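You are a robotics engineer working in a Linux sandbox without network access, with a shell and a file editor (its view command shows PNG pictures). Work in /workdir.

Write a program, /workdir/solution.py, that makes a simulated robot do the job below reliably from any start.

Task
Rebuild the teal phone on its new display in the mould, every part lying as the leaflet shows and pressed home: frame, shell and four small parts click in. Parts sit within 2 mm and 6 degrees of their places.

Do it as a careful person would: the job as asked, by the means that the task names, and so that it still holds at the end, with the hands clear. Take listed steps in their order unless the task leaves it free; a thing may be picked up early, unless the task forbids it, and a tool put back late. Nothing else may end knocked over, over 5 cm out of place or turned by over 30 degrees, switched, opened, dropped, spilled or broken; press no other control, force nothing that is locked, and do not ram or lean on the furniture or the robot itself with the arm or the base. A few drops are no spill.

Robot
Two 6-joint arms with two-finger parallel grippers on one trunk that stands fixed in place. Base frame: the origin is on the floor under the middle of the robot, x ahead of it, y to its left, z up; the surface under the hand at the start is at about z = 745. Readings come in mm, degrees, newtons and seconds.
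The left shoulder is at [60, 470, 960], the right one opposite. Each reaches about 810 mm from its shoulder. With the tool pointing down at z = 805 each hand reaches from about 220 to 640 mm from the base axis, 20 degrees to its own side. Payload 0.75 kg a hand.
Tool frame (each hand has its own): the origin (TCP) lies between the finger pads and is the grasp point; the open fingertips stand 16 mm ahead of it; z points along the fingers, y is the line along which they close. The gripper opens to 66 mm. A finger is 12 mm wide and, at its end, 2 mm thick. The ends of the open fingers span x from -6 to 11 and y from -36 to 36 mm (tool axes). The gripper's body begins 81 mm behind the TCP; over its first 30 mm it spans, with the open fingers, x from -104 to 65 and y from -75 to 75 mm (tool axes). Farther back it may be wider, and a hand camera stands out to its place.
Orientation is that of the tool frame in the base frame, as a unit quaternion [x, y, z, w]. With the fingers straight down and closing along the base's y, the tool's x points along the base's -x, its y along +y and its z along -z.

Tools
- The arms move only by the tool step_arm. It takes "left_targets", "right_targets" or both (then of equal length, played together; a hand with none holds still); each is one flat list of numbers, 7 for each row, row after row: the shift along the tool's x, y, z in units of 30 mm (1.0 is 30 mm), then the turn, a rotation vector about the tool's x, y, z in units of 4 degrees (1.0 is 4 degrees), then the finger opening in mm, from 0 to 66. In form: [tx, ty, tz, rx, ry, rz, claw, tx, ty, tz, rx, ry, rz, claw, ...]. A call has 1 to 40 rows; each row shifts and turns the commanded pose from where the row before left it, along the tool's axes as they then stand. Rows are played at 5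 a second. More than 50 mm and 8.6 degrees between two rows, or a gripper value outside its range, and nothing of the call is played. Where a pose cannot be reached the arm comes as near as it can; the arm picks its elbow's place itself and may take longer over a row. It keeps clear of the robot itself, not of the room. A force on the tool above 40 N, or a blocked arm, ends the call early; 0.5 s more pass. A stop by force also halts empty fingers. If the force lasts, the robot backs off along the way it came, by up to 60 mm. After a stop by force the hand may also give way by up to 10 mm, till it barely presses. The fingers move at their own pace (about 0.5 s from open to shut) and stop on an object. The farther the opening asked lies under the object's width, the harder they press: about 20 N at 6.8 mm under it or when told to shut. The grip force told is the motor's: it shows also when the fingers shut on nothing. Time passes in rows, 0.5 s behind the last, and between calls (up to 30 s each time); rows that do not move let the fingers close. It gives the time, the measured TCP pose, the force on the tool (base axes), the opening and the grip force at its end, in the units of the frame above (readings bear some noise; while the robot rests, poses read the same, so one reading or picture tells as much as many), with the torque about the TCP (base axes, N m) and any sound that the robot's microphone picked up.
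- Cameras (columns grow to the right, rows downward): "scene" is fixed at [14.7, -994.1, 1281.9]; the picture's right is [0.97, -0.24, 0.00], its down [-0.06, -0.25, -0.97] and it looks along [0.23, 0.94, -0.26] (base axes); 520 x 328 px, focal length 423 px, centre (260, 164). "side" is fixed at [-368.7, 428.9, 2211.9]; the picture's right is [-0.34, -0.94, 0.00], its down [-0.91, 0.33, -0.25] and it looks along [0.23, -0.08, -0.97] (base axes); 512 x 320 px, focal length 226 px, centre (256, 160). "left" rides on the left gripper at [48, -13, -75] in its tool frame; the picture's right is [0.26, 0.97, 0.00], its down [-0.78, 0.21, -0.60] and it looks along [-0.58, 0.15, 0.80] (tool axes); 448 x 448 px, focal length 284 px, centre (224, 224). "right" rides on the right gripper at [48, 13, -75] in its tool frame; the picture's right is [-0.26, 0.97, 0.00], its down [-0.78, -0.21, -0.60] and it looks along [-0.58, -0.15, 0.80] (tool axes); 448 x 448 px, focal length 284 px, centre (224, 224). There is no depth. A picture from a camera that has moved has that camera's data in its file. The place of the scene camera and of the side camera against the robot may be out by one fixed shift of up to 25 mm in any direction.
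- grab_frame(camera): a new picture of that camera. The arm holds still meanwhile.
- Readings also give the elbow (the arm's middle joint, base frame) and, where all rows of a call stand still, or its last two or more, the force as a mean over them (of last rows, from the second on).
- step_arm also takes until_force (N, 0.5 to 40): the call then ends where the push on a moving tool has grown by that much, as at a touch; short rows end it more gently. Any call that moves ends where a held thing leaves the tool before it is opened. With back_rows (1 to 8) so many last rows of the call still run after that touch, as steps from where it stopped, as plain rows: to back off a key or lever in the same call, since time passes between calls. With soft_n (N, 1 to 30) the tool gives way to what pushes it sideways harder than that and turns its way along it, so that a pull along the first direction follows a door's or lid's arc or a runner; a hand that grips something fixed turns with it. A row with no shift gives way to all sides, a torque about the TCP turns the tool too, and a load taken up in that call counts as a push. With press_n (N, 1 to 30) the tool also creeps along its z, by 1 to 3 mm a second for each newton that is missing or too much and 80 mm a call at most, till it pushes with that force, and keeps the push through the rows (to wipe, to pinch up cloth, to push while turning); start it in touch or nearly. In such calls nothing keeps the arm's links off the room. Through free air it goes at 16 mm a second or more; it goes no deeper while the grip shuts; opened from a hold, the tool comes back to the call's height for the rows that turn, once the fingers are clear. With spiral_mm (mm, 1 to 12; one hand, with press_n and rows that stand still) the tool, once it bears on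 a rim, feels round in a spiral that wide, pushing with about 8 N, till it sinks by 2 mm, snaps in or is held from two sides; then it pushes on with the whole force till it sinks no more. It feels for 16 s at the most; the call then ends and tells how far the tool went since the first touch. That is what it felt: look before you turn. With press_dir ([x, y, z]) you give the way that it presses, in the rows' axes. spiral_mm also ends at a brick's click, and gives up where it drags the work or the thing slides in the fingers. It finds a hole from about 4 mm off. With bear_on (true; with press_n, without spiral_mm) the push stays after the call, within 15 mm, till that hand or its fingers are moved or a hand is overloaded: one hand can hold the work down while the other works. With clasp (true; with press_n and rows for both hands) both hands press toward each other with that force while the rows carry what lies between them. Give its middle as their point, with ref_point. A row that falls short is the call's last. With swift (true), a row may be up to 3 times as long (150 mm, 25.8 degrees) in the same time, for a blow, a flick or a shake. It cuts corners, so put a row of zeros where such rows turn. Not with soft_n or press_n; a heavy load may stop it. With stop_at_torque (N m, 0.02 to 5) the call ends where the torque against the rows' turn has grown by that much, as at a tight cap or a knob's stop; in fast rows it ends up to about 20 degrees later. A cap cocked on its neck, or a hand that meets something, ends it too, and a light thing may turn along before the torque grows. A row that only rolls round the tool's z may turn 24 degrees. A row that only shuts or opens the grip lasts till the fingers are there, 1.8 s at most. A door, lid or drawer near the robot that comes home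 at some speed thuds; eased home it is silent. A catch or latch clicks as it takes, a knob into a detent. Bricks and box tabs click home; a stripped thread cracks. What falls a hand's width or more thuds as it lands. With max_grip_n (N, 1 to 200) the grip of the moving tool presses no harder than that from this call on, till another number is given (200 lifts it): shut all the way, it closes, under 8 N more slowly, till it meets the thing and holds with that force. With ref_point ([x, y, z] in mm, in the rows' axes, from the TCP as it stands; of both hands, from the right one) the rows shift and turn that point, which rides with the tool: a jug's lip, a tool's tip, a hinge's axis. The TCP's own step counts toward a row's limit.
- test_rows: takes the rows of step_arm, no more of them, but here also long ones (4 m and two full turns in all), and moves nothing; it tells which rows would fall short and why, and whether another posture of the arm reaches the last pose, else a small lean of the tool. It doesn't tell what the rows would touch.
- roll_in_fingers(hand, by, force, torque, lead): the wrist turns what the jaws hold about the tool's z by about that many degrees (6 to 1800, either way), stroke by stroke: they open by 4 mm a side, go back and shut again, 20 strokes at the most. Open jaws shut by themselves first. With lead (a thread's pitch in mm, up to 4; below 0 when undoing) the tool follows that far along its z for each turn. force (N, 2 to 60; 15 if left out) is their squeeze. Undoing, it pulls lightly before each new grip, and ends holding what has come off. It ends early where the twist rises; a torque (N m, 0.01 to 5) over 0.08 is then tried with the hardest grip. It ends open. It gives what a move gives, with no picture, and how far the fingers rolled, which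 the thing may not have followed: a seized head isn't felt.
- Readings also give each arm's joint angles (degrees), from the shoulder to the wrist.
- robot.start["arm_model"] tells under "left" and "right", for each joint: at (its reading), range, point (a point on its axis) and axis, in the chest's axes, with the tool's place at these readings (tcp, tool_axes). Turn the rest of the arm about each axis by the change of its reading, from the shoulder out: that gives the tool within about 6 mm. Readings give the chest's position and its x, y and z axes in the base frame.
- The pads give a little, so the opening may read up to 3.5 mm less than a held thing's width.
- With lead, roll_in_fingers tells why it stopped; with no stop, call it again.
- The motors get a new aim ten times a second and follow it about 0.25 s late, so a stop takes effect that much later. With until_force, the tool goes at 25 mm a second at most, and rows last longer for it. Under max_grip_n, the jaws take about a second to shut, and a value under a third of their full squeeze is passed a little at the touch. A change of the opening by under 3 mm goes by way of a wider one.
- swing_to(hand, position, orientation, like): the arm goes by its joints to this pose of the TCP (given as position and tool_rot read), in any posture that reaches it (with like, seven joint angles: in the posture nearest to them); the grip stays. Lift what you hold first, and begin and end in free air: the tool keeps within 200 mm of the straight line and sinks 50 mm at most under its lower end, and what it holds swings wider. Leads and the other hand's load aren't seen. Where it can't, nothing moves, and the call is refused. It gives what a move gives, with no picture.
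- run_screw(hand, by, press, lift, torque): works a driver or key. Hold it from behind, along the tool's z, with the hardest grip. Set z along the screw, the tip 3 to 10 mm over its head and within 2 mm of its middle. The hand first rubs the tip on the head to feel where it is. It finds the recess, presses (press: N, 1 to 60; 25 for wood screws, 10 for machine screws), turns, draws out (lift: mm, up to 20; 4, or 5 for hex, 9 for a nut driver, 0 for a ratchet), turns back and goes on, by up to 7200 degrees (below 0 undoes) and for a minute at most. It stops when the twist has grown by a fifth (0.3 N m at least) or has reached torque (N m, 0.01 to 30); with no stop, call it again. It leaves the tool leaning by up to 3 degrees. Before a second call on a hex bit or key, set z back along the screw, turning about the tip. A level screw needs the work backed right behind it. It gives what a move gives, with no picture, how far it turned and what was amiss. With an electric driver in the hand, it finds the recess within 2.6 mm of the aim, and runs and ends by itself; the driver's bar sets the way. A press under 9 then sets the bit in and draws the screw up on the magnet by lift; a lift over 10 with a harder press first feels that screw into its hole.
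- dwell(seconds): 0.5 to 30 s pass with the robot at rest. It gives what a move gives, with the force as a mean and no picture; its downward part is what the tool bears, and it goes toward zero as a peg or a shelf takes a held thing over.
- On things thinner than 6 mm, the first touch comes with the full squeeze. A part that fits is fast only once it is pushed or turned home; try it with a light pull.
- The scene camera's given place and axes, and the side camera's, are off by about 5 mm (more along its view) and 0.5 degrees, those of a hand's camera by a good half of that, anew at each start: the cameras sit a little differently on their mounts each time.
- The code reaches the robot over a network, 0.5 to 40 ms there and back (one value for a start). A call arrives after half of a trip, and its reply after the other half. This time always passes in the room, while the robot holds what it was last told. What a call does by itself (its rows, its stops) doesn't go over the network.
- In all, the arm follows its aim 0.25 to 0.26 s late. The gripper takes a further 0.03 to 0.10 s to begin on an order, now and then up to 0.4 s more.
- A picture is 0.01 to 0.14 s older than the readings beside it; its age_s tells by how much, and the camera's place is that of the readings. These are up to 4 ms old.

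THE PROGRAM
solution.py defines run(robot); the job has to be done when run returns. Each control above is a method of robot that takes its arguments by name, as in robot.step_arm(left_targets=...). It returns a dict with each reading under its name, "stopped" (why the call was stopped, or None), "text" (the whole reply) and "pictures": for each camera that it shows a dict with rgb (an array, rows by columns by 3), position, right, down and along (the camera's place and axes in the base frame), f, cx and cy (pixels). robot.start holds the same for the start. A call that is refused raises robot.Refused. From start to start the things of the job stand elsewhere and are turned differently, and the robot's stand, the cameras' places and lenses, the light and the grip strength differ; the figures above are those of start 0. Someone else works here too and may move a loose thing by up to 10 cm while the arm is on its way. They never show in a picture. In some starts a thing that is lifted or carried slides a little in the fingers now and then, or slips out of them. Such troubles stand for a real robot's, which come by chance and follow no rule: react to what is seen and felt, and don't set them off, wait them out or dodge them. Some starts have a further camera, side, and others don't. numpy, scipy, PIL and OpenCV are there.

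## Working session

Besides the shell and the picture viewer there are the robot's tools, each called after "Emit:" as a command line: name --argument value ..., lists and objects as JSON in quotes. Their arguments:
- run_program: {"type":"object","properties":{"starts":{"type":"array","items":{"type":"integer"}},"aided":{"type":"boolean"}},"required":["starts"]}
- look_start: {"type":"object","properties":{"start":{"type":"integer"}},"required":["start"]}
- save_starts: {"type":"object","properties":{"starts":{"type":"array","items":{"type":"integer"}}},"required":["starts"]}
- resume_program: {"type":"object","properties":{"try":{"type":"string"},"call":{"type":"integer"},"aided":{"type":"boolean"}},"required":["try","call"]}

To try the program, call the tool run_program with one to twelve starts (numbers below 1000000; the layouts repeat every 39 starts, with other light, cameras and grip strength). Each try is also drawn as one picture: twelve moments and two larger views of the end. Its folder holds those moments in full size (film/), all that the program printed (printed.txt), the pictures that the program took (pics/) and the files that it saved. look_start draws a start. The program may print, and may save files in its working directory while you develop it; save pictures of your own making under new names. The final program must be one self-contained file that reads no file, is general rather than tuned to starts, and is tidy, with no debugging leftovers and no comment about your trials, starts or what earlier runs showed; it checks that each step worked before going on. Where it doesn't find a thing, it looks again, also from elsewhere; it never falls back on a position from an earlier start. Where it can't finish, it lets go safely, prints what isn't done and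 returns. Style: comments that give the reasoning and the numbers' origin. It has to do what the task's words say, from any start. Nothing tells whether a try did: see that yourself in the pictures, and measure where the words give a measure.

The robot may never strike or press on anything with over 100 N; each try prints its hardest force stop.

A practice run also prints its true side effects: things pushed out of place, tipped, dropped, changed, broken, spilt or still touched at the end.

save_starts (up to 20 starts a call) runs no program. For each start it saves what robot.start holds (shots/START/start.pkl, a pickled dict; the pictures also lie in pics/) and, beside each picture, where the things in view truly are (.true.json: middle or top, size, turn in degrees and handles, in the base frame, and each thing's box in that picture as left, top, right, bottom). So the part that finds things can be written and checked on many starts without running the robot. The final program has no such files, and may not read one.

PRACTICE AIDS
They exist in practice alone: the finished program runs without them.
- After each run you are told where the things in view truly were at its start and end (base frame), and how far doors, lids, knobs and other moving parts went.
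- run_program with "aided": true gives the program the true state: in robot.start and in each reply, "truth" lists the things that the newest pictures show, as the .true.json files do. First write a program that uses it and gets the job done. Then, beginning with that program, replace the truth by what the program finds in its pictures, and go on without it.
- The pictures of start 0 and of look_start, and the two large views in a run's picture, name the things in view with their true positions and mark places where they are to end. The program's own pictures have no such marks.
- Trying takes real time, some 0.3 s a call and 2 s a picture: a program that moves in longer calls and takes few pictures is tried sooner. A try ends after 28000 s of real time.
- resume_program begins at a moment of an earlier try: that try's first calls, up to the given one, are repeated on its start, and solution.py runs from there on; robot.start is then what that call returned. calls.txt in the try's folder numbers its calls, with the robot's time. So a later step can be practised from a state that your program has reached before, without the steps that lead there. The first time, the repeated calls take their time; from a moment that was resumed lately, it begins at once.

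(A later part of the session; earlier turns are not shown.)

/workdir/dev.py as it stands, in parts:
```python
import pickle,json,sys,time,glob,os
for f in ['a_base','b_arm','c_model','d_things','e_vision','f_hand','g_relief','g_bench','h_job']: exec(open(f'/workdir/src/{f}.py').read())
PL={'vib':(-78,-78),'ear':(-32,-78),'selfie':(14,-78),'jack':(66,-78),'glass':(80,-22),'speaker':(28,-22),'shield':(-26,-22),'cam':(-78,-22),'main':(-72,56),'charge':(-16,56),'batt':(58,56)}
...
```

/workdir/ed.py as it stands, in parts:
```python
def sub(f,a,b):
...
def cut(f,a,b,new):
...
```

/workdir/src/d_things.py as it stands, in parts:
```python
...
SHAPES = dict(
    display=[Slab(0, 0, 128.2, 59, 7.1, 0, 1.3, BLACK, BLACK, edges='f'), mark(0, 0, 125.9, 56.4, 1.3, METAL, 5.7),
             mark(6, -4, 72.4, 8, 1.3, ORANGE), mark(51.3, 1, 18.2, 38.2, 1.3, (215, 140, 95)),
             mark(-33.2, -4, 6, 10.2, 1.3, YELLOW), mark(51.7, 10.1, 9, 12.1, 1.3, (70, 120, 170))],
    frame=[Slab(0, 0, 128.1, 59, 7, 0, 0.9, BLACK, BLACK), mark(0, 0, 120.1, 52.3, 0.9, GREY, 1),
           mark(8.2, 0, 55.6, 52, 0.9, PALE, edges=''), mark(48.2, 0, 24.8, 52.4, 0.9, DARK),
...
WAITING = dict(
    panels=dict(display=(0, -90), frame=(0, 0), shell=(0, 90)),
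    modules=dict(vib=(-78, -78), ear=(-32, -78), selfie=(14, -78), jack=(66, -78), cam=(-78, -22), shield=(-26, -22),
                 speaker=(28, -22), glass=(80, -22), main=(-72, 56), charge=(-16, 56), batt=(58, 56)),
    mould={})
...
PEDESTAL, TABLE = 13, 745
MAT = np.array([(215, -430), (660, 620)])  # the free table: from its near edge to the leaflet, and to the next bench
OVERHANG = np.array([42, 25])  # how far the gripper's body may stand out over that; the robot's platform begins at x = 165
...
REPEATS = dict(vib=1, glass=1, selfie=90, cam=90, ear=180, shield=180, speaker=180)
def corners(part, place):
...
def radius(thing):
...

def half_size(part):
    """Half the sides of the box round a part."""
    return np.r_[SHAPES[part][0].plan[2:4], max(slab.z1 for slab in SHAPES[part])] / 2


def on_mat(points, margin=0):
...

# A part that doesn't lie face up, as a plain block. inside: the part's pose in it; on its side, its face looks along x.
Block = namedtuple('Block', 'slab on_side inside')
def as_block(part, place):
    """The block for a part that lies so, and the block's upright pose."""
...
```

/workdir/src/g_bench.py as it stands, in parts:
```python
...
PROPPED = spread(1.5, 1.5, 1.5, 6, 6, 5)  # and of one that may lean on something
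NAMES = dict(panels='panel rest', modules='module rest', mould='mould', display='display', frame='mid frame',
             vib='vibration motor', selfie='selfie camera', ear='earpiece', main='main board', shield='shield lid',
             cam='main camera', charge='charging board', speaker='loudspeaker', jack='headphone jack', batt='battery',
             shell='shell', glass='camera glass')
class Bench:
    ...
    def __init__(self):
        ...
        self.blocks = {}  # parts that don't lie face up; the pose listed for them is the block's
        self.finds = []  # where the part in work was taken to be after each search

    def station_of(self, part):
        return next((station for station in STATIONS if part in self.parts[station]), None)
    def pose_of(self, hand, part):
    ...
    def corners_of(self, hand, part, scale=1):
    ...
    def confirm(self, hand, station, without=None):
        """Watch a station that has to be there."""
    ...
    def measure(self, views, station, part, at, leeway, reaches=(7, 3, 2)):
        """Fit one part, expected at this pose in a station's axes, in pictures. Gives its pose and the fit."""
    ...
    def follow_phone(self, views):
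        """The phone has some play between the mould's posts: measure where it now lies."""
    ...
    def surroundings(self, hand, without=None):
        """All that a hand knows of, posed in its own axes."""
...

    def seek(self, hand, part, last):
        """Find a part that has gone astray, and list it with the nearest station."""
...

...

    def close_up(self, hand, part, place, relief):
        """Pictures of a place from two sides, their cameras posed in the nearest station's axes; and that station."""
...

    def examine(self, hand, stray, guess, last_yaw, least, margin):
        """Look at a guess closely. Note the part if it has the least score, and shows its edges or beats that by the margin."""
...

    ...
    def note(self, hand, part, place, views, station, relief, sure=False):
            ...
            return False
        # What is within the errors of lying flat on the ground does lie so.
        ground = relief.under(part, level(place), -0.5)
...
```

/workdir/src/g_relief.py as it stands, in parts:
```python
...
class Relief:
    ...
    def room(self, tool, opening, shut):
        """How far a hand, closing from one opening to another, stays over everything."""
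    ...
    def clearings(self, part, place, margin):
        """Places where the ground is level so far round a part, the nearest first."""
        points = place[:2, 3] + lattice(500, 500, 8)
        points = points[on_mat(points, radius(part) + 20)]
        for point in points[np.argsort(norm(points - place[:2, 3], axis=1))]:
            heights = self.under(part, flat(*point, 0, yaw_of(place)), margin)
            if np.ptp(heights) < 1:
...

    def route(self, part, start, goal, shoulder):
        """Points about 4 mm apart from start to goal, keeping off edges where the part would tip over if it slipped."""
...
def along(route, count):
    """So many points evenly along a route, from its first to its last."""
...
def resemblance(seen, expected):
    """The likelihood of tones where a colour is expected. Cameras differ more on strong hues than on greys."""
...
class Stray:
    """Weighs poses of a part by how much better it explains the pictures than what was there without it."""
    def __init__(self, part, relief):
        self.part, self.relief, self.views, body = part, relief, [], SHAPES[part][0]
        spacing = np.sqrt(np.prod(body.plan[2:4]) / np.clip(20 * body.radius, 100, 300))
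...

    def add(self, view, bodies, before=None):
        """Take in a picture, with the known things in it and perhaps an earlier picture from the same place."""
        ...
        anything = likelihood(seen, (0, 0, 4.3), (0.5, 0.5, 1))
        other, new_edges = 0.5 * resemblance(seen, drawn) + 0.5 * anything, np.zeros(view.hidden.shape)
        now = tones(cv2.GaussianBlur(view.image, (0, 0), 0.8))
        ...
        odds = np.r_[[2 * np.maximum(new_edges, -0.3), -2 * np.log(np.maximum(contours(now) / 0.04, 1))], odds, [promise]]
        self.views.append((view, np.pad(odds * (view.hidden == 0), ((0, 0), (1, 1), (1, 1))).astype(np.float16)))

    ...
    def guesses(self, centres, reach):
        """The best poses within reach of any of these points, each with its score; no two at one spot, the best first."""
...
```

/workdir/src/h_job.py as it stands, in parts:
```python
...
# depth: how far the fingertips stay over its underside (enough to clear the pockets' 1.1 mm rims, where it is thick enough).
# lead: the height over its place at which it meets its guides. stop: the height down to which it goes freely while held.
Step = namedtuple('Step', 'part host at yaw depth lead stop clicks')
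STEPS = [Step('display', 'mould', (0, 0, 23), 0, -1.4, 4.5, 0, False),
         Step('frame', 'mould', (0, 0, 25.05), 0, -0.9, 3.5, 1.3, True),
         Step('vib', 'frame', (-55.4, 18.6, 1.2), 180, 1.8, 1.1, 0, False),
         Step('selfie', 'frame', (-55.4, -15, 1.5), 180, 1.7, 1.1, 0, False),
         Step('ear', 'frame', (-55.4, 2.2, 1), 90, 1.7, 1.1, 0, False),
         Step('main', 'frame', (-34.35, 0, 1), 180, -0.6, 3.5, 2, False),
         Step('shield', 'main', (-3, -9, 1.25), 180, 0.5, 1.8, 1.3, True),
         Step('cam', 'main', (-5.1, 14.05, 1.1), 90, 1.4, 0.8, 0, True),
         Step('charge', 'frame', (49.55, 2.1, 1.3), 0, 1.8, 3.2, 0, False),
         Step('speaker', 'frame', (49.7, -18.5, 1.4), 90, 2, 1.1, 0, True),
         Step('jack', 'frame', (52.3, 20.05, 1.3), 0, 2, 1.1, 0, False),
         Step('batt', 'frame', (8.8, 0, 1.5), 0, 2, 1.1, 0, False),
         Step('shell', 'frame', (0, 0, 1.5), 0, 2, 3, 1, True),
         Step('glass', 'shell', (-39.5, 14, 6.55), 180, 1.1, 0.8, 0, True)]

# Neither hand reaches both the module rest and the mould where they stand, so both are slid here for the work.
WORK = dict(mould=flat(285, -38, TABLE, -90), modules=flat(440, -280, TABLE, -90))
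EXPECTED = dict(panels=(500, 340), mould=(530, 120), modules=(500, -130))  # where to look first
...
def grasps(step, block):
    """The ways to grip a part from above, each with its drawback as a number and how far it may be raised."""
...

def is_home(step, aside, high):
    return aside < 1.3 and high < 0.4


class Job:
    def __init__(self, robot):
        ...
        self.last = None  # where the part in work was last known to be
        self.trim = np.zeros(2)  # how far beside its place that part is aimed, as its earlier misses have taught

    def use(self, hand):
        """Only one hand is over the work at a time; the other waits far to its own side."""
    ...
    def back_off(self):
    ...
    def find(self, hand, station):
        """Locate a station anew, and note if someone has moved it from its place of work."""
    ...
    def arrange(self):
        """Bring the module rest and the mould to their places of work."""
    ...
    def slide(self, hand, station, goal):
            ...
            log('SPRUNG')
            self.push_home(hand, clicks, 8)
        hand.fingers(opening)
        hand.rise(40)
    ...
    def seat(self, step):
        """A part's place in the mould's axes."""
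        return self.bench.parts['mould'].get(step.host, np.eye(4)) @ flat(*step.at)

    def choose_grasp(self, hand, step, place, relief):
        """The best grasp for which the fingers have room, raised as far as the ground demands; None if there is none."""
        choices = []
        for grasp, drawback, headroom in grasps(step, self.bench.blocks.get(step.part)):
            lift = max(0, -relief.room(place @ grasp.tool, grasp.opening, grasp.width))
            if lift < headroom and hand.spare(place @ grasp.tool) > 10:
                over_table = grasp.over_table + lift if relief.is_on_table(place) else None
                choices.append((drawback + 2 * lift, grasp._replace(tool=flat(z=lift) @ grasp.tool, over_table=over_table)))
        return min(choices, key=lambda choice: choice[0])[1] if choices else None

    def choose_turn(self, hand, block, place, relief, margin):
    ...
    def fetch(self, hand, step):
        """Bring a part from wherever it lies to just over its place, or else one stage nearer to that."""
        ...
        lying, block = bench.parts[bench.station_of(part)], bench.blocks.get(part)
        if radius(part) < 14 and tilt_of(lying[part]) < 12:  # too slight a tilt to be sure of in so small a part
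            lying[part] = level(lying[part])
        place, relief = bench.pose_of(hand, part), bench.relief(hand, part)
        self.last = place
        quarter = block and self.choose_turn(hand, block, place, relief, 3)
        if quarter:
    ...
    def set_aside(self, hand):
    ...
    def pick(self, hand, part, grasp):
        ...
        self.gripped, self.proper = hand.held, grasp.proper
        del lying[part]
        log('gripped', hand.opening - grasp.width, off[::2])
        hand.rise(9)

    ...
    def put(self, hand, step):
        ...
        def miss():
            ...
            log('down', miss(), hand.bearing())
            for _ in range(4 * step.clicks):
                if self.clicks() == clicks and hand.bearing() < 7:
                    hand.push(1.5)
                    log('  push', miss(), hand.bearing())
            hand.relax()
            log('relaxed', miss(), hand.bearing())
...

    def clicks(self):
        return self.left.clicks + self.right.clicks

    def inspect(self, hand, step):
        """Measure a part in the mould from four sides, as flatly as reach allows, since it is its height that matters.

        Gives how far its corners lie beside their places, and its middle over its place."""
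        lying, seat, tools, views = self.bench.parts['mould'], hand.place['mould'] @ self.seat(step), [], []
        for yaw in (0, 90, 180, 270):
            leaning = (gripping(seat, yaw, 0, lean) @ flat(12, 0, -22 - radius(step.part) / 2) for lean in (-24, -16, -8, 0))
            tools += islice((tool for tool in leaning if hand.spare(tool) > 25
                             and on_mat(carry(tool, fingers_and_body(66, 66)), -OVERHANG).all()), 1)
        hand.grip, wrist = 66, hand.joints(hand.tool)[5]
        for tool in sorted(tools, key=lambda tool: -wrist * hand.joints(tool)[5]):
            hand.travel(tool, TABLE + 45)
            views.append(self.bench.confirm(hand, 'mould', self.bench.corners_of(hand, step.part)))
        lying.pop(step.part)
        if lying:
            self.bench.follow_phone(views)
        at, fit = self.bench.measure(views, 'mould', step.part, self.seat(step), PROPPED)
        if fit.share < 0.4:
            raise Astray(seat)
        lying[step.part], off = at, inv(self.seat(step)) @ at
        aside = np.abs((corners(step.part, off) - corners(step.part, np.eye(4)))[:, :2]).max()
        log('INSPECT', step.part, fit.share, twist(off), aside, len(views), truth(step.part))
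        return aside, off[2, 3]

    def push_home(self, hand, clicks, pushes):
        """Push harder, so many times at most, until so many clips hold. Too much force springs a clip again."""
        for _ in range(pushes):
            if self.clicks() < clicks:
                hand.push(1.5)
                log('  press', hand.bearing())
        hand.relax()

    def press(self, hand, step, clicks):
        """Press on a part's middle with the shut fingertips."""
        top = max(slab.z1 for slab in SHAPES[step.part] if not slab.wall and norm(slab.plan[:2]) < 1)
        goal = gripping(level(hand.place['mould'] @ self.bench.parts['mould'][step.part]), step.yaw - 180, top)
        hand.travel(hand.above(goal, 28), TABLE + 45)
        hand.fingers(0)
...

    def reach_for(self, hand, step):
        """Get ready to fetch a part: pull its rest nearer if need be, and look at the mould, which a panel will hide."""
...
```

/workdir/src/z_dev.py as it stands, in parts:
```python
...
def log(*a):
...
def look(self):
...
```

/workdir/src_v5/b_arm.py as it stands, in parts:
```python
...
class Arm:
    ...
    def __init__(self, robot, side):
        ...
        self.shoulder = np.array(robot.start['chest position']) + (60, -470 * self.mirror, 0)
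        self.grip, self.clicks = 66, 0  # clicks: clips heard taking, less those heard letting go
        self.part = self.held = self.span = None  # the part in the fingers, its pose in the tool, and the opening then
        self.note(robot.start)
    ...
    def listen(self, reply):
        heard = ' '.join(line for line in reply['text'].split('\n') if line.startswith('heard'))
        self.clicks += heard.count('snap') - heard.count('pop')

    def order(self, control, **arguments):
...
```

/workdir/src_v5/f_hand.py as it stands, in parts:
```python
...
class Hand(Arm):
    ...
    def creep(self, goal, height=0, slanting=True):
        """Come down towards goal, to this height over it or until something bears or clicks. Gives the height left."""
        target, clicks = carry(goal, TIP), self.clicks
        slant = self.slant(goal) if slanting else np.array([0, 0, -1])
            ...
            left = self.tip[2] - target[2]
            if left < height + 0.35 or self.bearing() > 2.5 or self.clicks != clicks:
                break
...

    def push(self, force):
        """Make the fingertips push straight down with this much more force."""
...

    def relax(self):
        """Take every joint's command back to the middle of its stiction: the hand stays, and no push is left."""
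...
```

View /workdir/v/a.png

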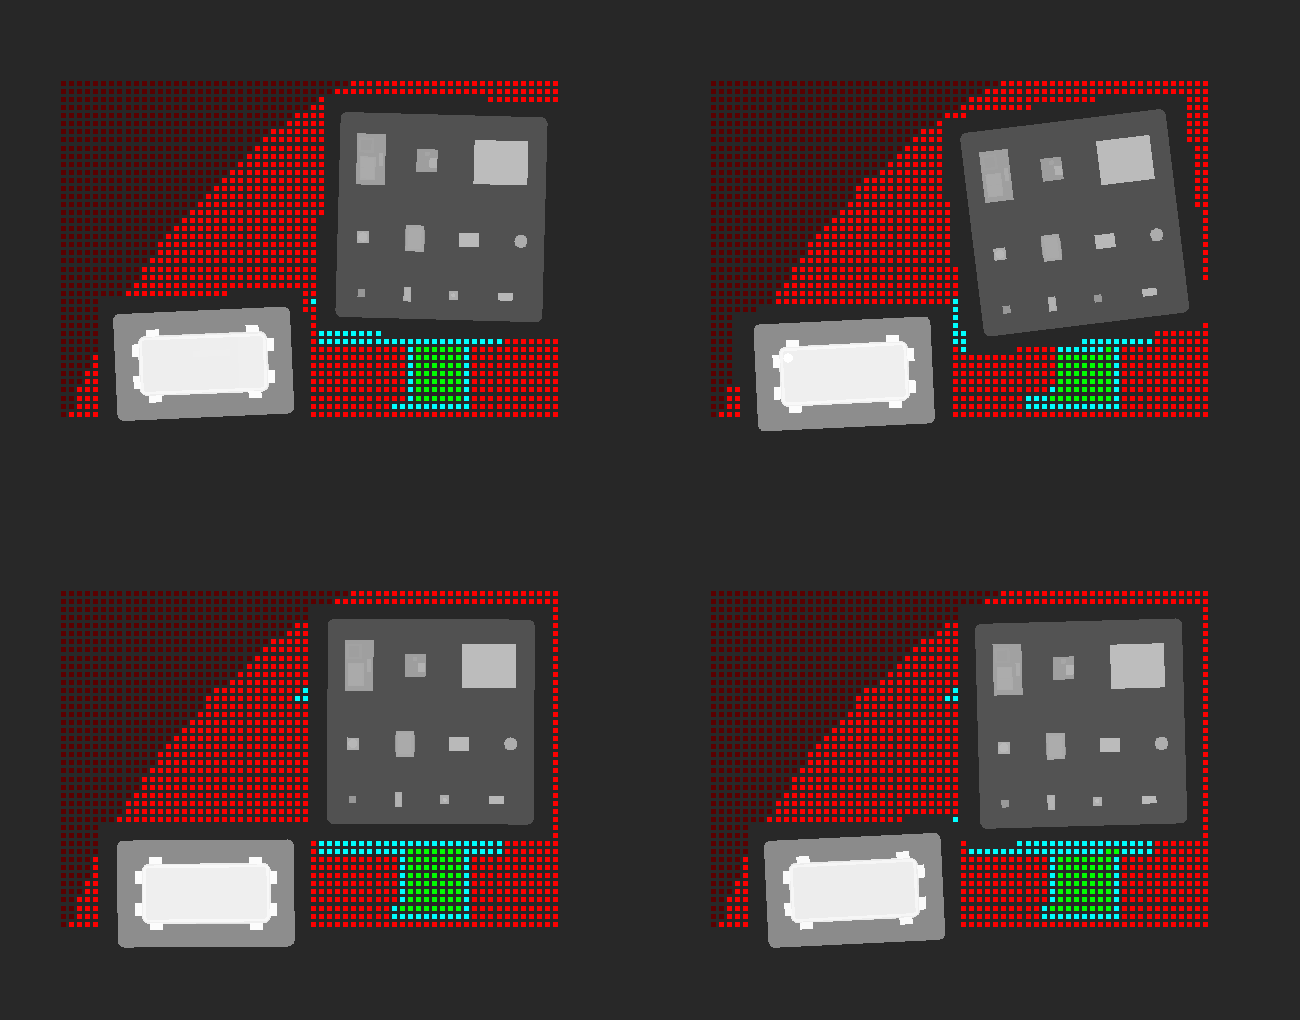

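```bash
cd /workdir; cp -r src src_v6; cat ed.py; cat > e1.py <<'E'
from ed import *
# ---- arm: snaps and pops
sub('b_arm',"""        self.grip, self.clicks = 66, 0  # clicks: clips heard taking, less those heard letting go
""","""        self.grip, self.snaps, self.pops = 66, 0, 0  # how often a clip has been heard to take, and to spring open
""")
sub('b_arm',"""        self.clicks += heard.count('snap') - heard.count('pop')
""","""        self.snaps, self.pops = self.snaps + heard.count('snap'), self.pops + heard.count('pop')

    @property
    def sounds(self):
        return self.snaps + self.pops
""")
sub('f_hand',"target, clicks = carry(goal, TIP), self.clicks","target, sounds = carry(goal, TIP), self.sounds")
sub('f_hand',"self.clicks != clicks","self.sounds > sounds")
cut('f_hand','    def push(self, force):','    def relax(self):','''    def push(self, most):
        """Push straight down, harder by 1.5 N at a time, until a clip is heard or the hand bears with this force."""
        sounds = self.sounds
        for _ in range(8):
            if self.sounds == sounds and self.bearing() < most:
                torques = -1.5 * self.gearing(self.joints(self.pose), carry(self.pose, TIP))[2] * 180 / np.pi / 1000
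                self.swing(self.forward(self.joints(self.command) + torques / STIFFNESS))
                log('  press', self.bearing())

''')
# ---- relief, finder
sub('g_relief',"""        points = place[:2, 3] + lattice(500, 500, 8)
        points = points[on_mat(points, radius(part) + 20)]
        for point in points[np.argsort(norm(points - place[:2, 3], axis=1))]:
            heights""","""        for point in mat_points(8, place, radius(part) + 20):
            heights""")
sub('d_things',"""# A part that doesn't lie face up""",'''def mat_points(spacing, place, margin=0):
    """Points all over the free table, the nearest to a place first."""
    points = MAT.mean(0) + lattice(*MAT[1] - MAT[0] - 2 * margin, spacing)
    return points[np.argsort(norm(points - place[:2, 3], axis=1))]


# A part that doesn't lie face up''')
sub('d_things',"radius\n\n\n\ndef half","radius\n\n\ndef half")
sub('g_relief',"0.5 * resemblance(seen, drawn) + 0.5 * anything","resemblance(seen, drawn) + 0.5 * anything")
sub('g_bench',"""        self.finds = []  # where the part in work was taken to be after each search
""","""        self.finds = []  # where the part in work was taken to be after each search
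        self.combed = set()  # the patches of the table searched since it was last held
""")
cut('g_bench','    def seek(self','    def close_up(','''    def seek(self, hand, part, last, convincing):
        """Search for a part gone astray where it was last known to be, and along its route. Tells whether it was found."""
        stray, bodies, hand.grip = Stray(part, self.relief(hand, part)), self.surroundings(hand), 66
        for tool, before in self.references:
            hand.travel(tool, TABLE + 60, max_grip_n=200)
            stray.add(hand.look(), bodies, before)
        guesses, (score, there) = stray.guesses(along(self.route, 6), 70), stray.guesses([last[:2, 3]], 4)[0]
        if all(norm((guess - there)[:2, 3]) > 4 for _, guess in guesses):
            guesses.insert(sum(other > score + 3 for other, _ in guesses), (max(score, 0), there))
        return any(self.examine(hand, stray, guess, last, convincing) for score, guess in guesses if score > -1.3)

    def comb(self, hand, part, last):
        """Search the table as far as a hand reaches, from near to far, since a disc may roll a long way."""
        relief, bodies, hand.grip = self.relief(hand, part), self.surroundings(hand), 66
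        for centre in mat_points(115, last):
            patch, stray = (hand.side, *centre), Stray(part, relief)
            if patch in self.combed or hand.spare(gripping(flat(*centre, TABLE), 0)) < -45:
                continue
            self.combed.add(patch)
            for side in (-30, 30):
                tool = hand.vantage(np.r_[centre + (0, side), TABLE + 15], 190 + 1.7 * radius(part))
                if hand.spare(tool) > 5:
                    hand.travel(tool, TABLE + 60)
                    stray.add(hand.look(), bodies)
            if stray.views and any(self.examine(hand, stray, guess, last) for score, guess in stray.guesses([centre], 70) if score > 1.5):
                return True
        return False

''')
cut('g_bench','    def examine(self','        # What is within the errors','''    def examine(self, hand, stray, guess, last, convincing=9.5):
        """Look at a guess closely, and note the part if it is there."""
        part, stray = stray.part, copy.copy(stray)
        log('guess', part, 0., guess[:3, 3], yaw_of(guess), tilt_of(guess), truth(part))
        if not on_mat(guess[:3, 3]) or hand.spare(gripping(flat(*guess[:3, 3]), 0)) < 12:
            return False
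        views, station = self.close_up(hand, part, guess, stray.relief)
        for view in views:
            close = copy.copy(view)
            close.camera = hand.place[station] @ view.camera
            stray.add(close, self.surroundings(hand))
        score, guess = stray.guesses([guess[:2, 3]], 4 + radius(part) / 4)[0]
        log('close', part, score, guess[:3, 3], yaw_of(guess), tilt_of(guess))
        if tilt_of(guess) < 60:  # of the turns at which it looks the same, take the one nearest to how it was held
            guess = guess @ flat(yaw=wrap(yaw_of(guess) - yaw_of(last), REPEATS.get(part, 360)) + yaw_of(last) - yaw_of(guess))
        # Clutter offers up to 12 edge points' worth by chance, and more is asked where the part was sought in vain before.
        # A small part that lies askew may show its edges poorly, and then a convincing score must do.
        failures = sum(norm(guess[:2, 3] - spot) < 6 for spot in self.finds)
        sure = radius(part) < 20 and score > convincing + 2 * failures
        return score > -0.3 and self.note(hand, part, guess, views, station, stray.relief, 0 if sure else 12 + 6 * failures)

    def verify(self, hand, part, place):
        """See whether a part lies as it was laid down, and if so note it."""
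        relief = self.relief(hand, part)
        return self.note(hand, part, place, *self.close_up(hand, part, place, relief), relief, 3.5)

    def note(self, hand, part, place, views, station, relief, least):
        """List a stray part with a station, if at least so much of its edges shows in these pictures at about this pose."""
        to_station = inv(hand.place[station])
        self.blocks.pop(part, None)
        if tilt_of(place) > 60:
            self.blocks[part], place = as_block(part, place)
        measured, fit = self.measure(views, station, part, to_station @ place, spread(1, 1, 1, 5, 5, 5), (5, 3, 2))
        shown = fit.share * fit.count * (fit.share > 0.35)
        if shown < least:
            return False
        if shown > 3.5:
            place = hand.place[station] @ measured
''')
sub('g_relief',"""        self.views.append((view, np.pad(odds * (view.hidden == 0), ((0, 0), (1, 1), (1, 1))).astype(np.float16)))""",
"""        self.views += ((view, np.pad(odds * (view.hidden == 0), ((0, 0), (1, 1), (1, 1))).astype(np.float16)),)""")
sub('g_relief',"self.part, self.relief, self.views, body = part, relief, [], SHAPES[part][0]","self.part, self.relief, self.views, body = part, relief, (), SHAPES[part][0]")
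# ---- job
cut('h_job','# lead: the height','# Neither hand reaches','''# lead: the height over its place at which it meets its guides. stop: the height down to which it goes freely while held.
# reads: how high over its place it measures when it is home, since the camera finds rounded edges a little low.
Step = namedtuple('Step', 'part host at yaw depth lead stop reads clicks')
STEPS = [Step('display', 'mould', (0, 0, 23), 0, -1.4, 4.5, 0, -0.55, False),
         Step('frame', 'mould', (0, 0, 25.05), 0, -0.9, 3.5, 1.3, -0.8, True),
         Step('vib', 'frame', (-55.4, 18.6, 1.2), 180, 1.8, 1.1, 0, -0.55, False),
         Step('selfie', 'frame', (-55.4, -15, 1.5), 180, 1.7, 1.1, 0, -0.2, False),
         Step('ear', 'frame', (-55.4, 2.2, 1), 90, 1.7, 1.1, 0, 0.1, False),
         Step('main', 'frame', (-34.35, 0, 1), 180, -0.6, 3.5, 2, 0.05, False),
         Step('shield', 'main', (-3, -9, 1.25), 180, 0.5, 1.8, 1.3, -0.05, True),
         Step('cam', 'main', (-5.1, 14.05, 1.1), 90, 1.4, 0.8, 0, -0.15, True),
         Step('charge', 'frame', (49.55, 2.1, 1.3), 0, 1.8, 3.2, 0, -0.15, False),
         Step('speaker', 'frame', (49.7, -18.5, 1.4), 90, 2, 1.1, 0, -0.1, True),
         Step('jack', 'frame', (52.3, 20.05, 1.3), 0, 2, 1.1, 0, -0.05, False),
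         Step('batt', 'frame', (8.8, 0, 1.5), 0, 2, 1.1, 0, -0.3, False),
         Step('shell', 'frame', (0, 0, 1.5), 0, 2, 3, 1, -0.6, True),
         Step('glass', 'shell', (-39.5, 14, 6.55), 180, 1.1, 0.8, 0, -0.25, True)]

''')
cut('h_job','def is_home(','class Job:','')
sub('h_job',"""        self.trim = np.zeros(2)  # how far beside its place that part is aimed, as its earlier misses have taught
""","""        self.misses = 0  # how often that part has been found beside or over its place
        self.trim = np.zeros(2)  # how far beside its place it is aimed, as these misses have taught
        self.mended = 0  # how many of the clips heard to spring open have been seen to
""")
sub('h_job',"""            self.push_home(hand, clicks, 8)
""","""            hand.push(9)
            hand.relax()
""")
sub('h_job',"""    def choose_grasp(self, hand, step, place, relief):
        \"\"\"The best grasp for which the fingers have room, raised as far as the ground demands; None if there is none.\"\"\"
        choices = []
        for grasp, drawback, headroom in grasps(step, self.bench.blocks.get(step.part)):
            lift = max(0, -relief.room(place @ grasp.tool, grasp.opening, grasp.width))
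""","""    def choose_grasp(self, hand, step, place, relief):
        \"\"\"The best grasp for which the fingers have room, raised as far as the ground demands; None if there is none.\"\"\"
        # A small part propped on its pocket's rim is gripped as deep as if it were home, or its low side would slip out.
        choices, propped = [], radius(step.part) < 14 and self.is_near_seat(step)
        sink = np.clip(self.offset(step)[2, 3], 0, 1) if propped else 0
        for grasp, drawback, headroom in grasps(step, self.bench.blocks.get(step.part)):
            lift = max(-sink, -relief.room(place @ grasp.tool, grasp.opening, grasp.width))
""")
sub('h_job',"""        if radius(part) < 14 and tilt_of(lying[part]) < 12:  # too slight a tilt to be sure of in so small a part
""","""        if radius(part) < 14 and tilt_of(lying[part]) < (25 if self.is_near_seat(step) else 12):  # the fingers will square it
""")
sub('h_job',"""        return self.bench.parts['mould'].get(step.host, np.eye(4)) @ flat(*step.at)
""","""        return self.bench.parts['mould'].get(step.host, np.eye(4)) @ flat(*step.at)

    def offset(self, step):
        \"\"\"The pose of a part on the mould in the axes of its place.\"\"\"
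        return inv(self.seat(step)) @ self.bench.parts['mould'][step.part]

    def is_near_seat(self, step):
        if step.part not in self.bench.parts['mould'] or step.part in self.bench.blocks:
            return False
        off = self.offset(step)
        return norm(off[:3, 3]) < 5 and abs(wrap(yaw_of(off), REPEATS.get(step.part, 360))) < 12
""")
sub('h_job',"""        del lying[part]
""","""        del lying[part]
        bench.combed.clear()
""")
sub('h_job',"""            for _ in range(4 * step.clicks):
                if self.clicks() == clicks and hand.bearing() < 7:
                    hand.push(1.5)
                    log('  push', miss(), hand.bearing())
""","")
cut('h_job','    def clicks(self):','    def reach_for(','''    def clicks(self):
        """How many clips hold, by ear."""
        return sum(hand.snaps - hand.pops for hand in (self.left, self.right))

    def inspect(self, hand, step):
        """Measure a part in the mould from four sides, as flatly as reach allows. Tells whether it is home."""
        lying, seat, tools, views = self.bench.parts['mould'], hand.place['mould'] @ self.seat(step), [], []
        for yaw in (0, 90, 180, 270):
            leaning = (gripping(seat, yaw, 0, lean) @ flat(12, 0, -22 - radius(step.part) / 2) for lean in (-24, -16, -8, 0))
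            tools += islice((tool for tool in leaning if hand.spare(tool) > 25
                             and on_mat(carry(tool, fingers_and_body(66, 66)), -OVERHANG).all()), 1)
        hand.grip, wrist = 66, hand.joints(hand.tool)[5]
        for tool in sorted(tools, key=lambda tool: -wrist * hand.joints(tool)[5]):
            hand.travel(tool, TABLE + 45)
            views.append(self.bench.confirm(hand, 'mould', self.bench.corners_of(hand, step.part)))
        lying.pop(step.part)
        if lying:
            self.bench.follow_phone(views)
        seat = lying[step.part] = self.seat(step)
        at, fit = self.bench.measure(views, 'mould', step.part, seat, PROPPED)
        if fit.share < 0.4:
            raise Astray(hand.place['mould'] @ seat)
        lying[step.part] = flat(z=-step.reads) @ at
        log('INSPECT', step.part, fit.share, twist(inv(seat) @ at), self.aside(step), len(views), truth(step.part))
        # Propped on a rim, its middle is 0.55 mm high, and on its clips 1.1 mm; the measure is good to about 0.1 mm.
        # If it keeps measuring just too high, it is the measure that is off.
        limit = (0.55 if step.clicks else 0.32) + 0.05 * max(self.misses - 4, 0)
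        home = self.offset(step)[2, 3] + 0.4 * max(self.aside(step) - 0.65, 0) < limit
        if home:
            lying[step.part] = flat(*at[:2, 3], seat[2, 3], yaw_of(at))
        return home

    def aside(self, step):
        """How far a part's corners lie beside their places."""
        return np.abs((corners(step.part, self.offset(step)) - corners(step.part, np.eye(4)))[:, :2]).max()

    def press(self, hand, step, most):
        """Press on a part's middle with the shut fingertips. More than some 10 N would spring a clip again."""
        top = max(slab.z1 for slab in SHAPES[step.part] if not slab.wall and norm(slab.plan[:2]) < 1)
        goal = gripping(level(self.bench.pose_of(hand, step.part)), step.yaw - 180, top)
        hand.travel(hand.above(goal, 28), TABLE + 45)
        hand.fingers(0)
        hand.run_in(goal, 10)
        sounds = hand.sounds
        hand.creep(goal, -3)
        log('touch', step.part, hand.tip - carry(goal, TIP), hand.bearing())
        if hand.sounds == sounds:
            hand.push(most)
        hand.relax()
        hand.rise(22)

    def nudge(self, hand, step):
        """Shove a propped part off its pocket's rim, by closing the fingers lightly round its place. Tells if they had room."""
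        body, off, relief = SHAPES[step.part][0], self.offset(step)[:2, 3], self.bench.relief(hand, step.part)
        axis = np.abs(off).argmax()
        width, way = body.plan[2 + axis], -np.sign(off) * (np.arange(2) == axis)

        def goal(yaw):  # a little beyond the place, where the pocket's far wall stops the part
            return gripping(hand.place['mould'] @ self.seat(step) @ flat(*0.25 * way), yaw, step.depth)

        choices = [(yaw, width + gap) for gap in (11, 9, 7, 6) for yaw in (step.yaw, step.yaw - 90, step.yaw + 90, step.yaw - 180)
                   if (yaw % 180 == 0) == axis and abs(off[axis]) + 1.3 < gap / 2 and width + gap < 66
                   and relief.room(goal(yaw), width + gap, width) > 0 and hand.spare(goal(yaw)) > 25]
        if not choices or not 0 < step.depth < body.z1 or abs(off[1 - axis]) > 2.5:
            return False
        yaw, hand.grip = opening = choices[0]
        hand.travel(hand.above(goal(yaw), 28), TABLE + 45)
        for _ in range(3):
            self.bench.confirm(hand, 'mould')
            hand.run_in(goal(yaw), 14)
            self.bench.confirm(hand, 'mould')
            left = hand.creep(goal(yaw), 0.15)
            hand.relax()
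            beyond = (hand.tip - carry(goal(yaw), TIP)) @ hand.place['mould'][:3, :2] @ way
            log('NUDGE', step.part, way, opening, left, beyond)
            if left < 0.8 and -0.35 < beyond < 0.6:
                hand.fingers(width - 1)
                log('pinched', hand.opening - width)
                hand.fingers(width + 5)
                break
            hand.rise(24)
        hand.rise(22)
        return True

    def settle(self, hand, step, clicks):
        """See whether a part at its place is home, pressing it if it has clips, until so many clips hold."""
        for presses in range(1 + 3 * step.clicks):
            if presses:
                self.press(hand, step, 6.5 + 1.2 * presses)
            home, clipped = self.inspect(hand, step), step.clicks and self.clicks() >= clicks
            # A clipped part can't be taken out again. And a click may have been cancelled out by another clip's springing.
            if clipped and presses or home and (clipped or presses == 3 * step.clicks):
                at = self.bench.parts['mould'][step.part]
                self.bench.parts['mould'][step.part] = flat(*at[:2, 3], self.seat(step)[2, 3], yaw_of(at))
                return True
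            if not (home or clipped) and self.aside(step) > (0.7 if presses else 1.5):
                break
        self.misses += 1
        return False

    def mend(self, hand):
        """A clip has been heard to spring open: press the panels again, and any small part that stands high."""
        pops, clipped = self.left.pops + self.right.pops, [step for step in STEPS if step.clicks and self.is_near_seat(step)]
        for step in clipped[-2:] if 'glass' in self.done else clipped[-1:] if 'shell' in self.done else clipped:
            with suppress(Astray):
                if self.clicks() < len(clipped) and (radius(step.part) > 50 or not self.inspect(hand, step)):
                    log('MEND', step.part)
                    self.press(hand, step, 8)
        self.mended = pops

    def search(self, hand, part):
        """Find a part that has gone astray, and list it with the nearest station. Gives the hand that can reach it."""
        bench, other = self.bench, self.left if hand is self.right else self.right
        if bench.seek(hand, part, self.last, 9.5) or bench.comb(hand, part, self.last):
            return hand
        if bench.comb(self.use(other), part, self.last):
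            return other
        if bench.seek(self.use(hand), part, self.last, 1):
            return hand
        raise Stuck(f'the {NAMES[part]} was not found')

    def fit(self, step):
        """Do one step of the leaflet, and see that it is done."""
        bench, part = self.bench, step.part
        hand = self.left if part in WAITING['panels'] else self.right
        clicks, troubles = self.clicks() + step.clicks, 0
        self.misses, self.trim, bench.finds, bench.combed = 0, np.zeros(2), [], set()
        for _ in range(50):
            try:
                if not self.arranged and not hand.part:
                    self.arrange()
                elif self.use(hand).unsure:
                    self.find(hand, min(hand.unsure))
                elif hand.part and (troubles > 2 or not self.proper or not self.arranged):
                    self.set_aside(hand)
                elif hand.part:
                    self.put(hand, step)
                elif self.mended < self.left.pops + self.right.pops:
                    self.mend(hand)
                elif part in self.done:
                    break
                elif not bench.station_of(part):
                    hand = self.search(hand, part)
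                elif self.is_near_seat(step) and self.settle(hand, step, clicks):
                    self.done.append(part)
                elif not (self.is_near_seat(step) and self.misses % 3 and self.nudge(hand, step)):
                    self.reach_for(hand, step)
                    self.fetch(hand, step)
                    troubles = 0
            except Trouble as trouble:
                log('TROUBLE', part, type(trouble).__name__, trouble.args[0][:3, 3] if isinstance(trouble, Astray) else trouble)
                troubles += 1
                if isinstance(trouble, Astray):
                    self.last = trouble.args[0]
                stray = bench.finds and not hand.part and part not in self.done
                if isinstance(trouble, Astray) or troubles > 2 and stray:  # it may be a false find
                    troubles = 0
                    for lying in bench.parts.values():
                        lying.pop(part, None)
                self.back_off()
        if part not in self.done:
            raise Stuck(f'the {NAMES[part]} could not be fitted')

''')
sub('h_job',"""        place, relief = bench.pose_of(hand, part), bench.relief(hand, part)
        self.last = place
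""","""        if self.is_near_seat(step) and self.aside(step) < 2.5:
            self.trim = np.clip(self.trim - 0.35 * self.offset(step)[:2, 3], -0.6, 0.6)
            log('AGAIN', part, self.trim)
        place, relief = bench.pose_of(hand, part), bench.relief(hand, part)
        self.last = place
""")
E
python3 e1.py; grep -n "self.clicks\b\|\.clicks[^(]" src/*.py | grep -v "step.clicks"
```

```text
def sub(f,a,b):
    f='src/'+f+'.py';s=open(f).read();assert s.count(a)==1,(f,s.count(a),a);open(f,'w').write(s.replace(a,b))
def cut(f,a,b,new):
    f='src/'+f+'.py';s=open(f).read();assert s.count(a)==1,(f,s.count(a),a);i=s.index(a);j=s.index(b,i) if b else len(s);open(f,'w').write(s[:i]+new+s[j:])
src/h_job.py:176:        start, clicks = hand.place[station], self.clicks()
src/h_job.py:189:        if self.clicks() < clicks:
src/h_job.py:420:        clicks = self.clicks()
src/h_job.py:428:            if self.clicks() == clicks:
src/h_job.py:436:            if self.clicks() > clicks or aside < 0.4 or aside < 1 and high < 0.6 or not tries_left:
src/h_job.py:550:                if self.clicks() < len(clipped) and (radius(step.part) > 50 or not self.inspect(hand, step)):
```

```bash
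cd /workdir && ls && cat mk.sh && wc -l src/*.py && cat x12.py && cat x11.py && cat src/z_dev.py
```

```text
__pycache__
al.py
an2.py
an3.py
an4.py
an5.py
an6.py
an7.py
an8.py
an9.py
arm0.py
avg.py
ba.py
ba1.pkl
ba1.py
carry.py
chk.py
cl.py
col.py
cr.py
dev.py
df.py
e1.py
e2.py
e3.py
e4.py
ed.py
fing.pkl
fing.py
fing2.py
geo.py
ins.py
kin.py
lf.py
lg.sh
lm.py
mk.sh
mm.py
mont.py
ms.py
o2.py
o3.py
od.py
ortho.py
ph.py
pics
plot.py
pp.py
r18.npy
reg.pkl
reg.py
reg.txt
reg2.pkl
room.py
runs
se.out
se.py
sf.py
sh.py
shots
sl.py
sn.py
solution.py
src
src_v1
src_v2
src_v3
src_v4
src_v5
src_v6
st.py
st0.py
start0
t.py
t1.py
t2.py
t3.py
t_cal.py
t_joint.py
t_search.py
tab.py
tj.py
tr.py
v
x1.py
x10.py
x11.py
x12.py
x2.py
x3.py
x4.py
x5.py
x6.py
x7.py
x8.py
x9.py
#!/bin/sh
cd /workdir; cat src/a_base.py src/b_arm.py src/c_model.py src/d_things.py src/e_vision.py src/f_hand.py src/g_relief.py src/g_bench.py "$@" > solution.py; python3 -m py_compile solution.py
    67 src/a_base.py
   133 src/b_arm.py
    72 src/c_model.py
   113 src/d_things.py
   247 src/e_vision.py
   244 src/f_hand.py
   214 src/g_bench.py
   213 src/g_relief.py
   632 src/h_job.py
    15 src/i_run.py
    73 src/z_dev.py
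  2023 total
NOM=dict(display=768,frame=771,vib=772,ear=772,main=772,shield=772,charge=772,jack=772,selfie=773,cam=773,speaker=773,batt=773,shell=774,glass=778)
def is_home(step,aside,high):
    t=TRUTH[TN[step.part]];return t['centre'][2]<=NOM[step.part] and (t.get('tilt') or 0)<=1
MISS=dict(vib=2,selfie=3,ear=1,jack=2,charge=1,batt=1);RNG=[None]
_put=Job.put
def put(self,hand,step):
    if MISS.get(step.part,0)>0:
        MISS[step.part]-=1;a=RNG[0].uniform(0,7);self.trim=1.15*np.array([np.cos(a),np.sin(a)]);log('FORCED',self.trim);self.forced=True
    elif getattr(self,'forced',0):self.trim=np.zeros(2);self.forced=False
    _put(self,hand,step)
Job.put=put
_settle=Job.settle
def settle(self,hand,step,clicks):
    return _settle(self,hand,step,clicks) and not MISS.get(step.part,0)
Job.settle=settle
def run(robot):
  try:
    RNG[0]=np.random.default_rng(int(abs(robot.start['left_position'][0])*10+abs(robot.start['right_position'][1])*10))
    J=Job(robot);J.prepare()
    for step in STEPS:
        J.fit(step);log('DONE',step.part)
    J.persist(J.bring,J.left,'mould',flat(500,130,TABLE,-90),22);log('HAULED',J.clicks())
    J.persist(J.bring,J.left,'mould',WORK['mould'],22);log('HAULED',J.clicks())
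    J.finish();log('FINISHED',J.clicks(),len(J.done))
  except (Trouble,Stuck) as e:log('STUCK',repr(e))
  except Exception:
    import traceback;log('CRASH',traceback.format_exc())
  finally:dump()
SAB=dict(on=None,pull=None,skip=0)
def FLIP(part):return pose((0,0,2*half_size(part)[2]),turn((180,0,0)))
_g2=Stray.guesses
def guesses2(self,centres,reach):
    G=_g2(self,centres,reach)
    if SAB['on']==self.part:
        t=TRUTH.get(TN[self.part],{}).get('tilt') or 0
        if t>140:SAB['on']=None;SAB['pull']=self.part;log('SABOTAGED')
        else:G=[(s,g@FLIP(self.part)) for s,g in G]
    return G
Stray.guesses=guesses2
_cg=Job.choose_grasp
def cg(self,hand,step,place,relief):
    if SAB['pull']==step.part and step.part not in self.bench.blocks and relief.is_on_table(place):
        SAB['pull']=None;SAB['skip']=25;log('PULLTEST');return None
    return _cg(self,hand,step,place,relief)
Job.choose_grasp=cg
_cl=Relief.clearings
def cl(self,*a):
    n,SAB['skip']=SAB['skip'],0
    return islice(_cl(self,*a),n,None)
Relief.clearings=cl
def run(robot):
  try:
    seed=int(abs(robot.start['left_position'][0])*10+abs(robot.start['right_position'][1])*10)
    sab,extra={3846:(['vib','speaker'],[]),5298:(['selfie','jack'],[]),4959:(['ear','charge'],[]),3940:(['cam','shield'],['main']),5053:(['glass'],['shell'])}.get(seed,([],[]))
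    import os;log('MODE',seed,sab,os.getcwd())
    J=Job(robot);J.prepare()
    for step in STEPS:
        part=step.part
        if sab and part not in sab+extra+['display','frame']:continue
        if part in sab:
            b=J.bench;b.blocks[part],place=as_block(part,b.pose_of(J.right,part)@FLIP(part));b.parts['modules'][part]=inv(J.right.place['modules'])@place;SAB['on']=part
        t0=CALLS[1]
        if sab:
            _f=Job.fetch
            def limited(self,hand,step):
                if CALLS[1]-t0>900:raise Stuck('test time')
                return _f(self,hand,step)
            Job.fetch=limited
        try:J.fit(step);log('DONE',part)
        except Stuck as e:
            log('STUCK',repr(e))
            if part in('display','frame','main','shell'):break
            for h in(J.left,J.right):
                if h.part:h.part=None;h.fingers(66)
            for p in J.bench.parts.values():p.pop(part,None)
        if sab:Job.fetch=_f
    J.finish();log('FINISHED',J.clicks(),len(J.done))
  except (Trouble,Stuck) as e:log('STUCK',repr(e))
  except Exception:
    import traceback;log('CRASH',traceback.format_exc())
  finally:dump()
import pickle,time
LOG=[];HANDS={}
def fmt(a):
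    if isinstance(a,np.ndarray):return '['+' '.join(f'{x:.2f}' if abs(x)<10 else f'{x:.1f}' for x in a.ravel())+']'
    return f'{a:.2f}' if isinstance(a,(float,np.floating)) else str(a)
CALLS=[0,0.]
def log(*a):
    s=f'{CALLS[0]} {CALLS[1]:.0f}s '+' '.join(fmt(x) for x in a);LOG.append(dict(k='log',s=s))
    with open('log.txt','a') as f:f.write(s+'\n')
_note=Arm.note
def note(self,reply):
    _note(self,reply)
    if reply is self.robot.start and not hasattr(self,'command'):return
    CALLS[0]+=1;CALLS[1]=reply['t']
    extra=[l for l in reply['text'].split('\n') if not l.startswith(('t:','truth','picture','left_','right_','chest ','left joints','right joints'))]
    if extra or reply.get('stopped'):log('TEXT',extra,reply.get('stopped'))
    LOG.append(dict(k='arm',n=CALLS[0],t=reply['t'],h=self.side,pose=self.pose,tool=self.tool,cmd=self.command,F=self.force,M=np.array(reply[self.side+'_torque']),q=reply[self.side+'_joint angles'],op=self.opening,grip=self.grip,ff=reply[self.side+'_finger_force']))
Arm.note=note
_look=Hand.look
def look(self):
    v=_look(self);CALLS[0]+=1
    v.entry=dict(k='pic',n=CALLS[0],h=self.side,pic=dict(png=cv2.imencode('.png',np.rint(v.image**2-12).astype(np.uint8))[1].tobytes(),f=v.focal,cx=224,cy=224,position=v.told[:3,3],right=v.told[:3,0],down=v.told[:3,1],along=v.told[:3,2]),cam=v.camera,hidden=np.packbits(v.hidden),tool=self.tool,pose=self.pose,mount=self.mount,op=self.opening,tag='')
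    LOG.append(v.entry);return v
Hand.look=look
_listen=Arm.listen
def listen(self,reply):
    _listen(self,reply)
    if reply.get('truth') and reply.get('pictures'):
        T=reply['truth'];T=T['things'] if isinstance(T,dict) else T
        LOG.append(dict(k='truth',n=CALLS[0]+1,things=T))
        for t in T:TRUTH[t['name']]=t
Arm.listen=listen
TRUTH={}
TN=dict(display='small display',frame='mid frame',vib='vibration motor',selfie='selfie camera',ear='earpiece',main='main board',shield='shield lid',cam='main camera',charge='charging board',speaker='loudspeaker',jack='headphone jack',batt='slim battery',shell='teal phone shell',glass='camera glass')
def truth(part):
    t=TRUTH.get(TN[part]);return 'T' if t is None else f"T {t['centre']} yaw {t['yaw']} tilt {t.get('tilt')} {t.get('foot_top_z')}"

def save(job,name):
    rb=job.left.robot;st={}
    for h in(job.left,job.right):st[h.side]={k:v for k,v in h.__dict__.items() if k!='robot'}
    st['job']={k:v for k,v in job.__dict__.items() if k not in('left','right','bench')};st['parts']=job.bench.parts;st['calls']=list(CALLS)
    pickle.dump(st,open(f'state_{name}.pkl','wb'));log('SAVED',name)
def restore(robot,path):
    st=pickle.load(open(path,'rb'));job=Job.__new__(Job);job.__dict__.update(st['job']);job.bench=Bench();job.bench.parts=st['parts'];CALLS[:]=st['calls']
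    for side in('left','right'):
        h=Hand.__new__(Hand);h.__dict__.update(st[side]);h.robot=robot;setattr(job,side,h)
    return job
def dump():
    names={id(v):k for k,v in SHAPES.items()}
    for e in LOG:
        if 'bodies' in e:e['bodies']=[(names[id(s)],p) for s,p in e['bodies'] if id(s) in names]
    pickle.dump(LOG,open('log.pkl','wb'))
DROP=dict(p=0,n={},rng=np.random.default_rng(1),at=None)
def hop(job,hand,k,count,place):
    e=((hand.tool@hand.held)-place)[:3,3];DROP.setdefault('e',[]).append(e)
    if k==0:
        DROP['e']=[e];DROP['at']=None
        if DROP['n'].get(hand.part,0)<2 and count>12 and DROP['rng'].random()<DROP['p']:DROP['at']=4*DROP['rng'].integers(0,count//4+1)
    if k==count-1:E=np.array(DROP['e']);log('carried',count//4,'z',E[:,2].min(),E[:,2].max(),'xy',np.abs(E[:,:2]).max())
    if k==DROP['at']:
        r=DROP['rng'];DROP['n'][hand.part]=DROP['n'].get(hand.part,0)+1
        hand.go(flat(*r.uniform(-8,8,2),r.uniform(1,6))@place@flat(yaw=r.normal()*8)@inv(hand.held))
        log('DROPTEST',hand.part,k//4,count//4);hand.part=None;hand.fingers(min(66,hand.span+20));raise Astray(hand.tool@hand.held)
_add=Stray.add
def add(self,view,bodies,before=None):
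    LOG.append(dict(k='add',part=self.part,first=not self.views,n=view.entry['n'],cam=view.camera,hidden=np.packbits(view.hidden),bodies=bodies,table=self.relief.table,
        before=before and (before.entry['n'],before.camera,np.packbits(before.hidden))))
    _add(self,view,bodies,before)
Stray.add=add
_guesses=Stray.guesses
def guesses(self,centres,reach):
    t=time.process_time();G=_guesses(self,centres,reach);LOG.append(dict(k='guesses',centres=centres,reach=reach,G=G,n=CALLS[0],t=time.process_time()-t));return G
Stray.guesses=guesses
```

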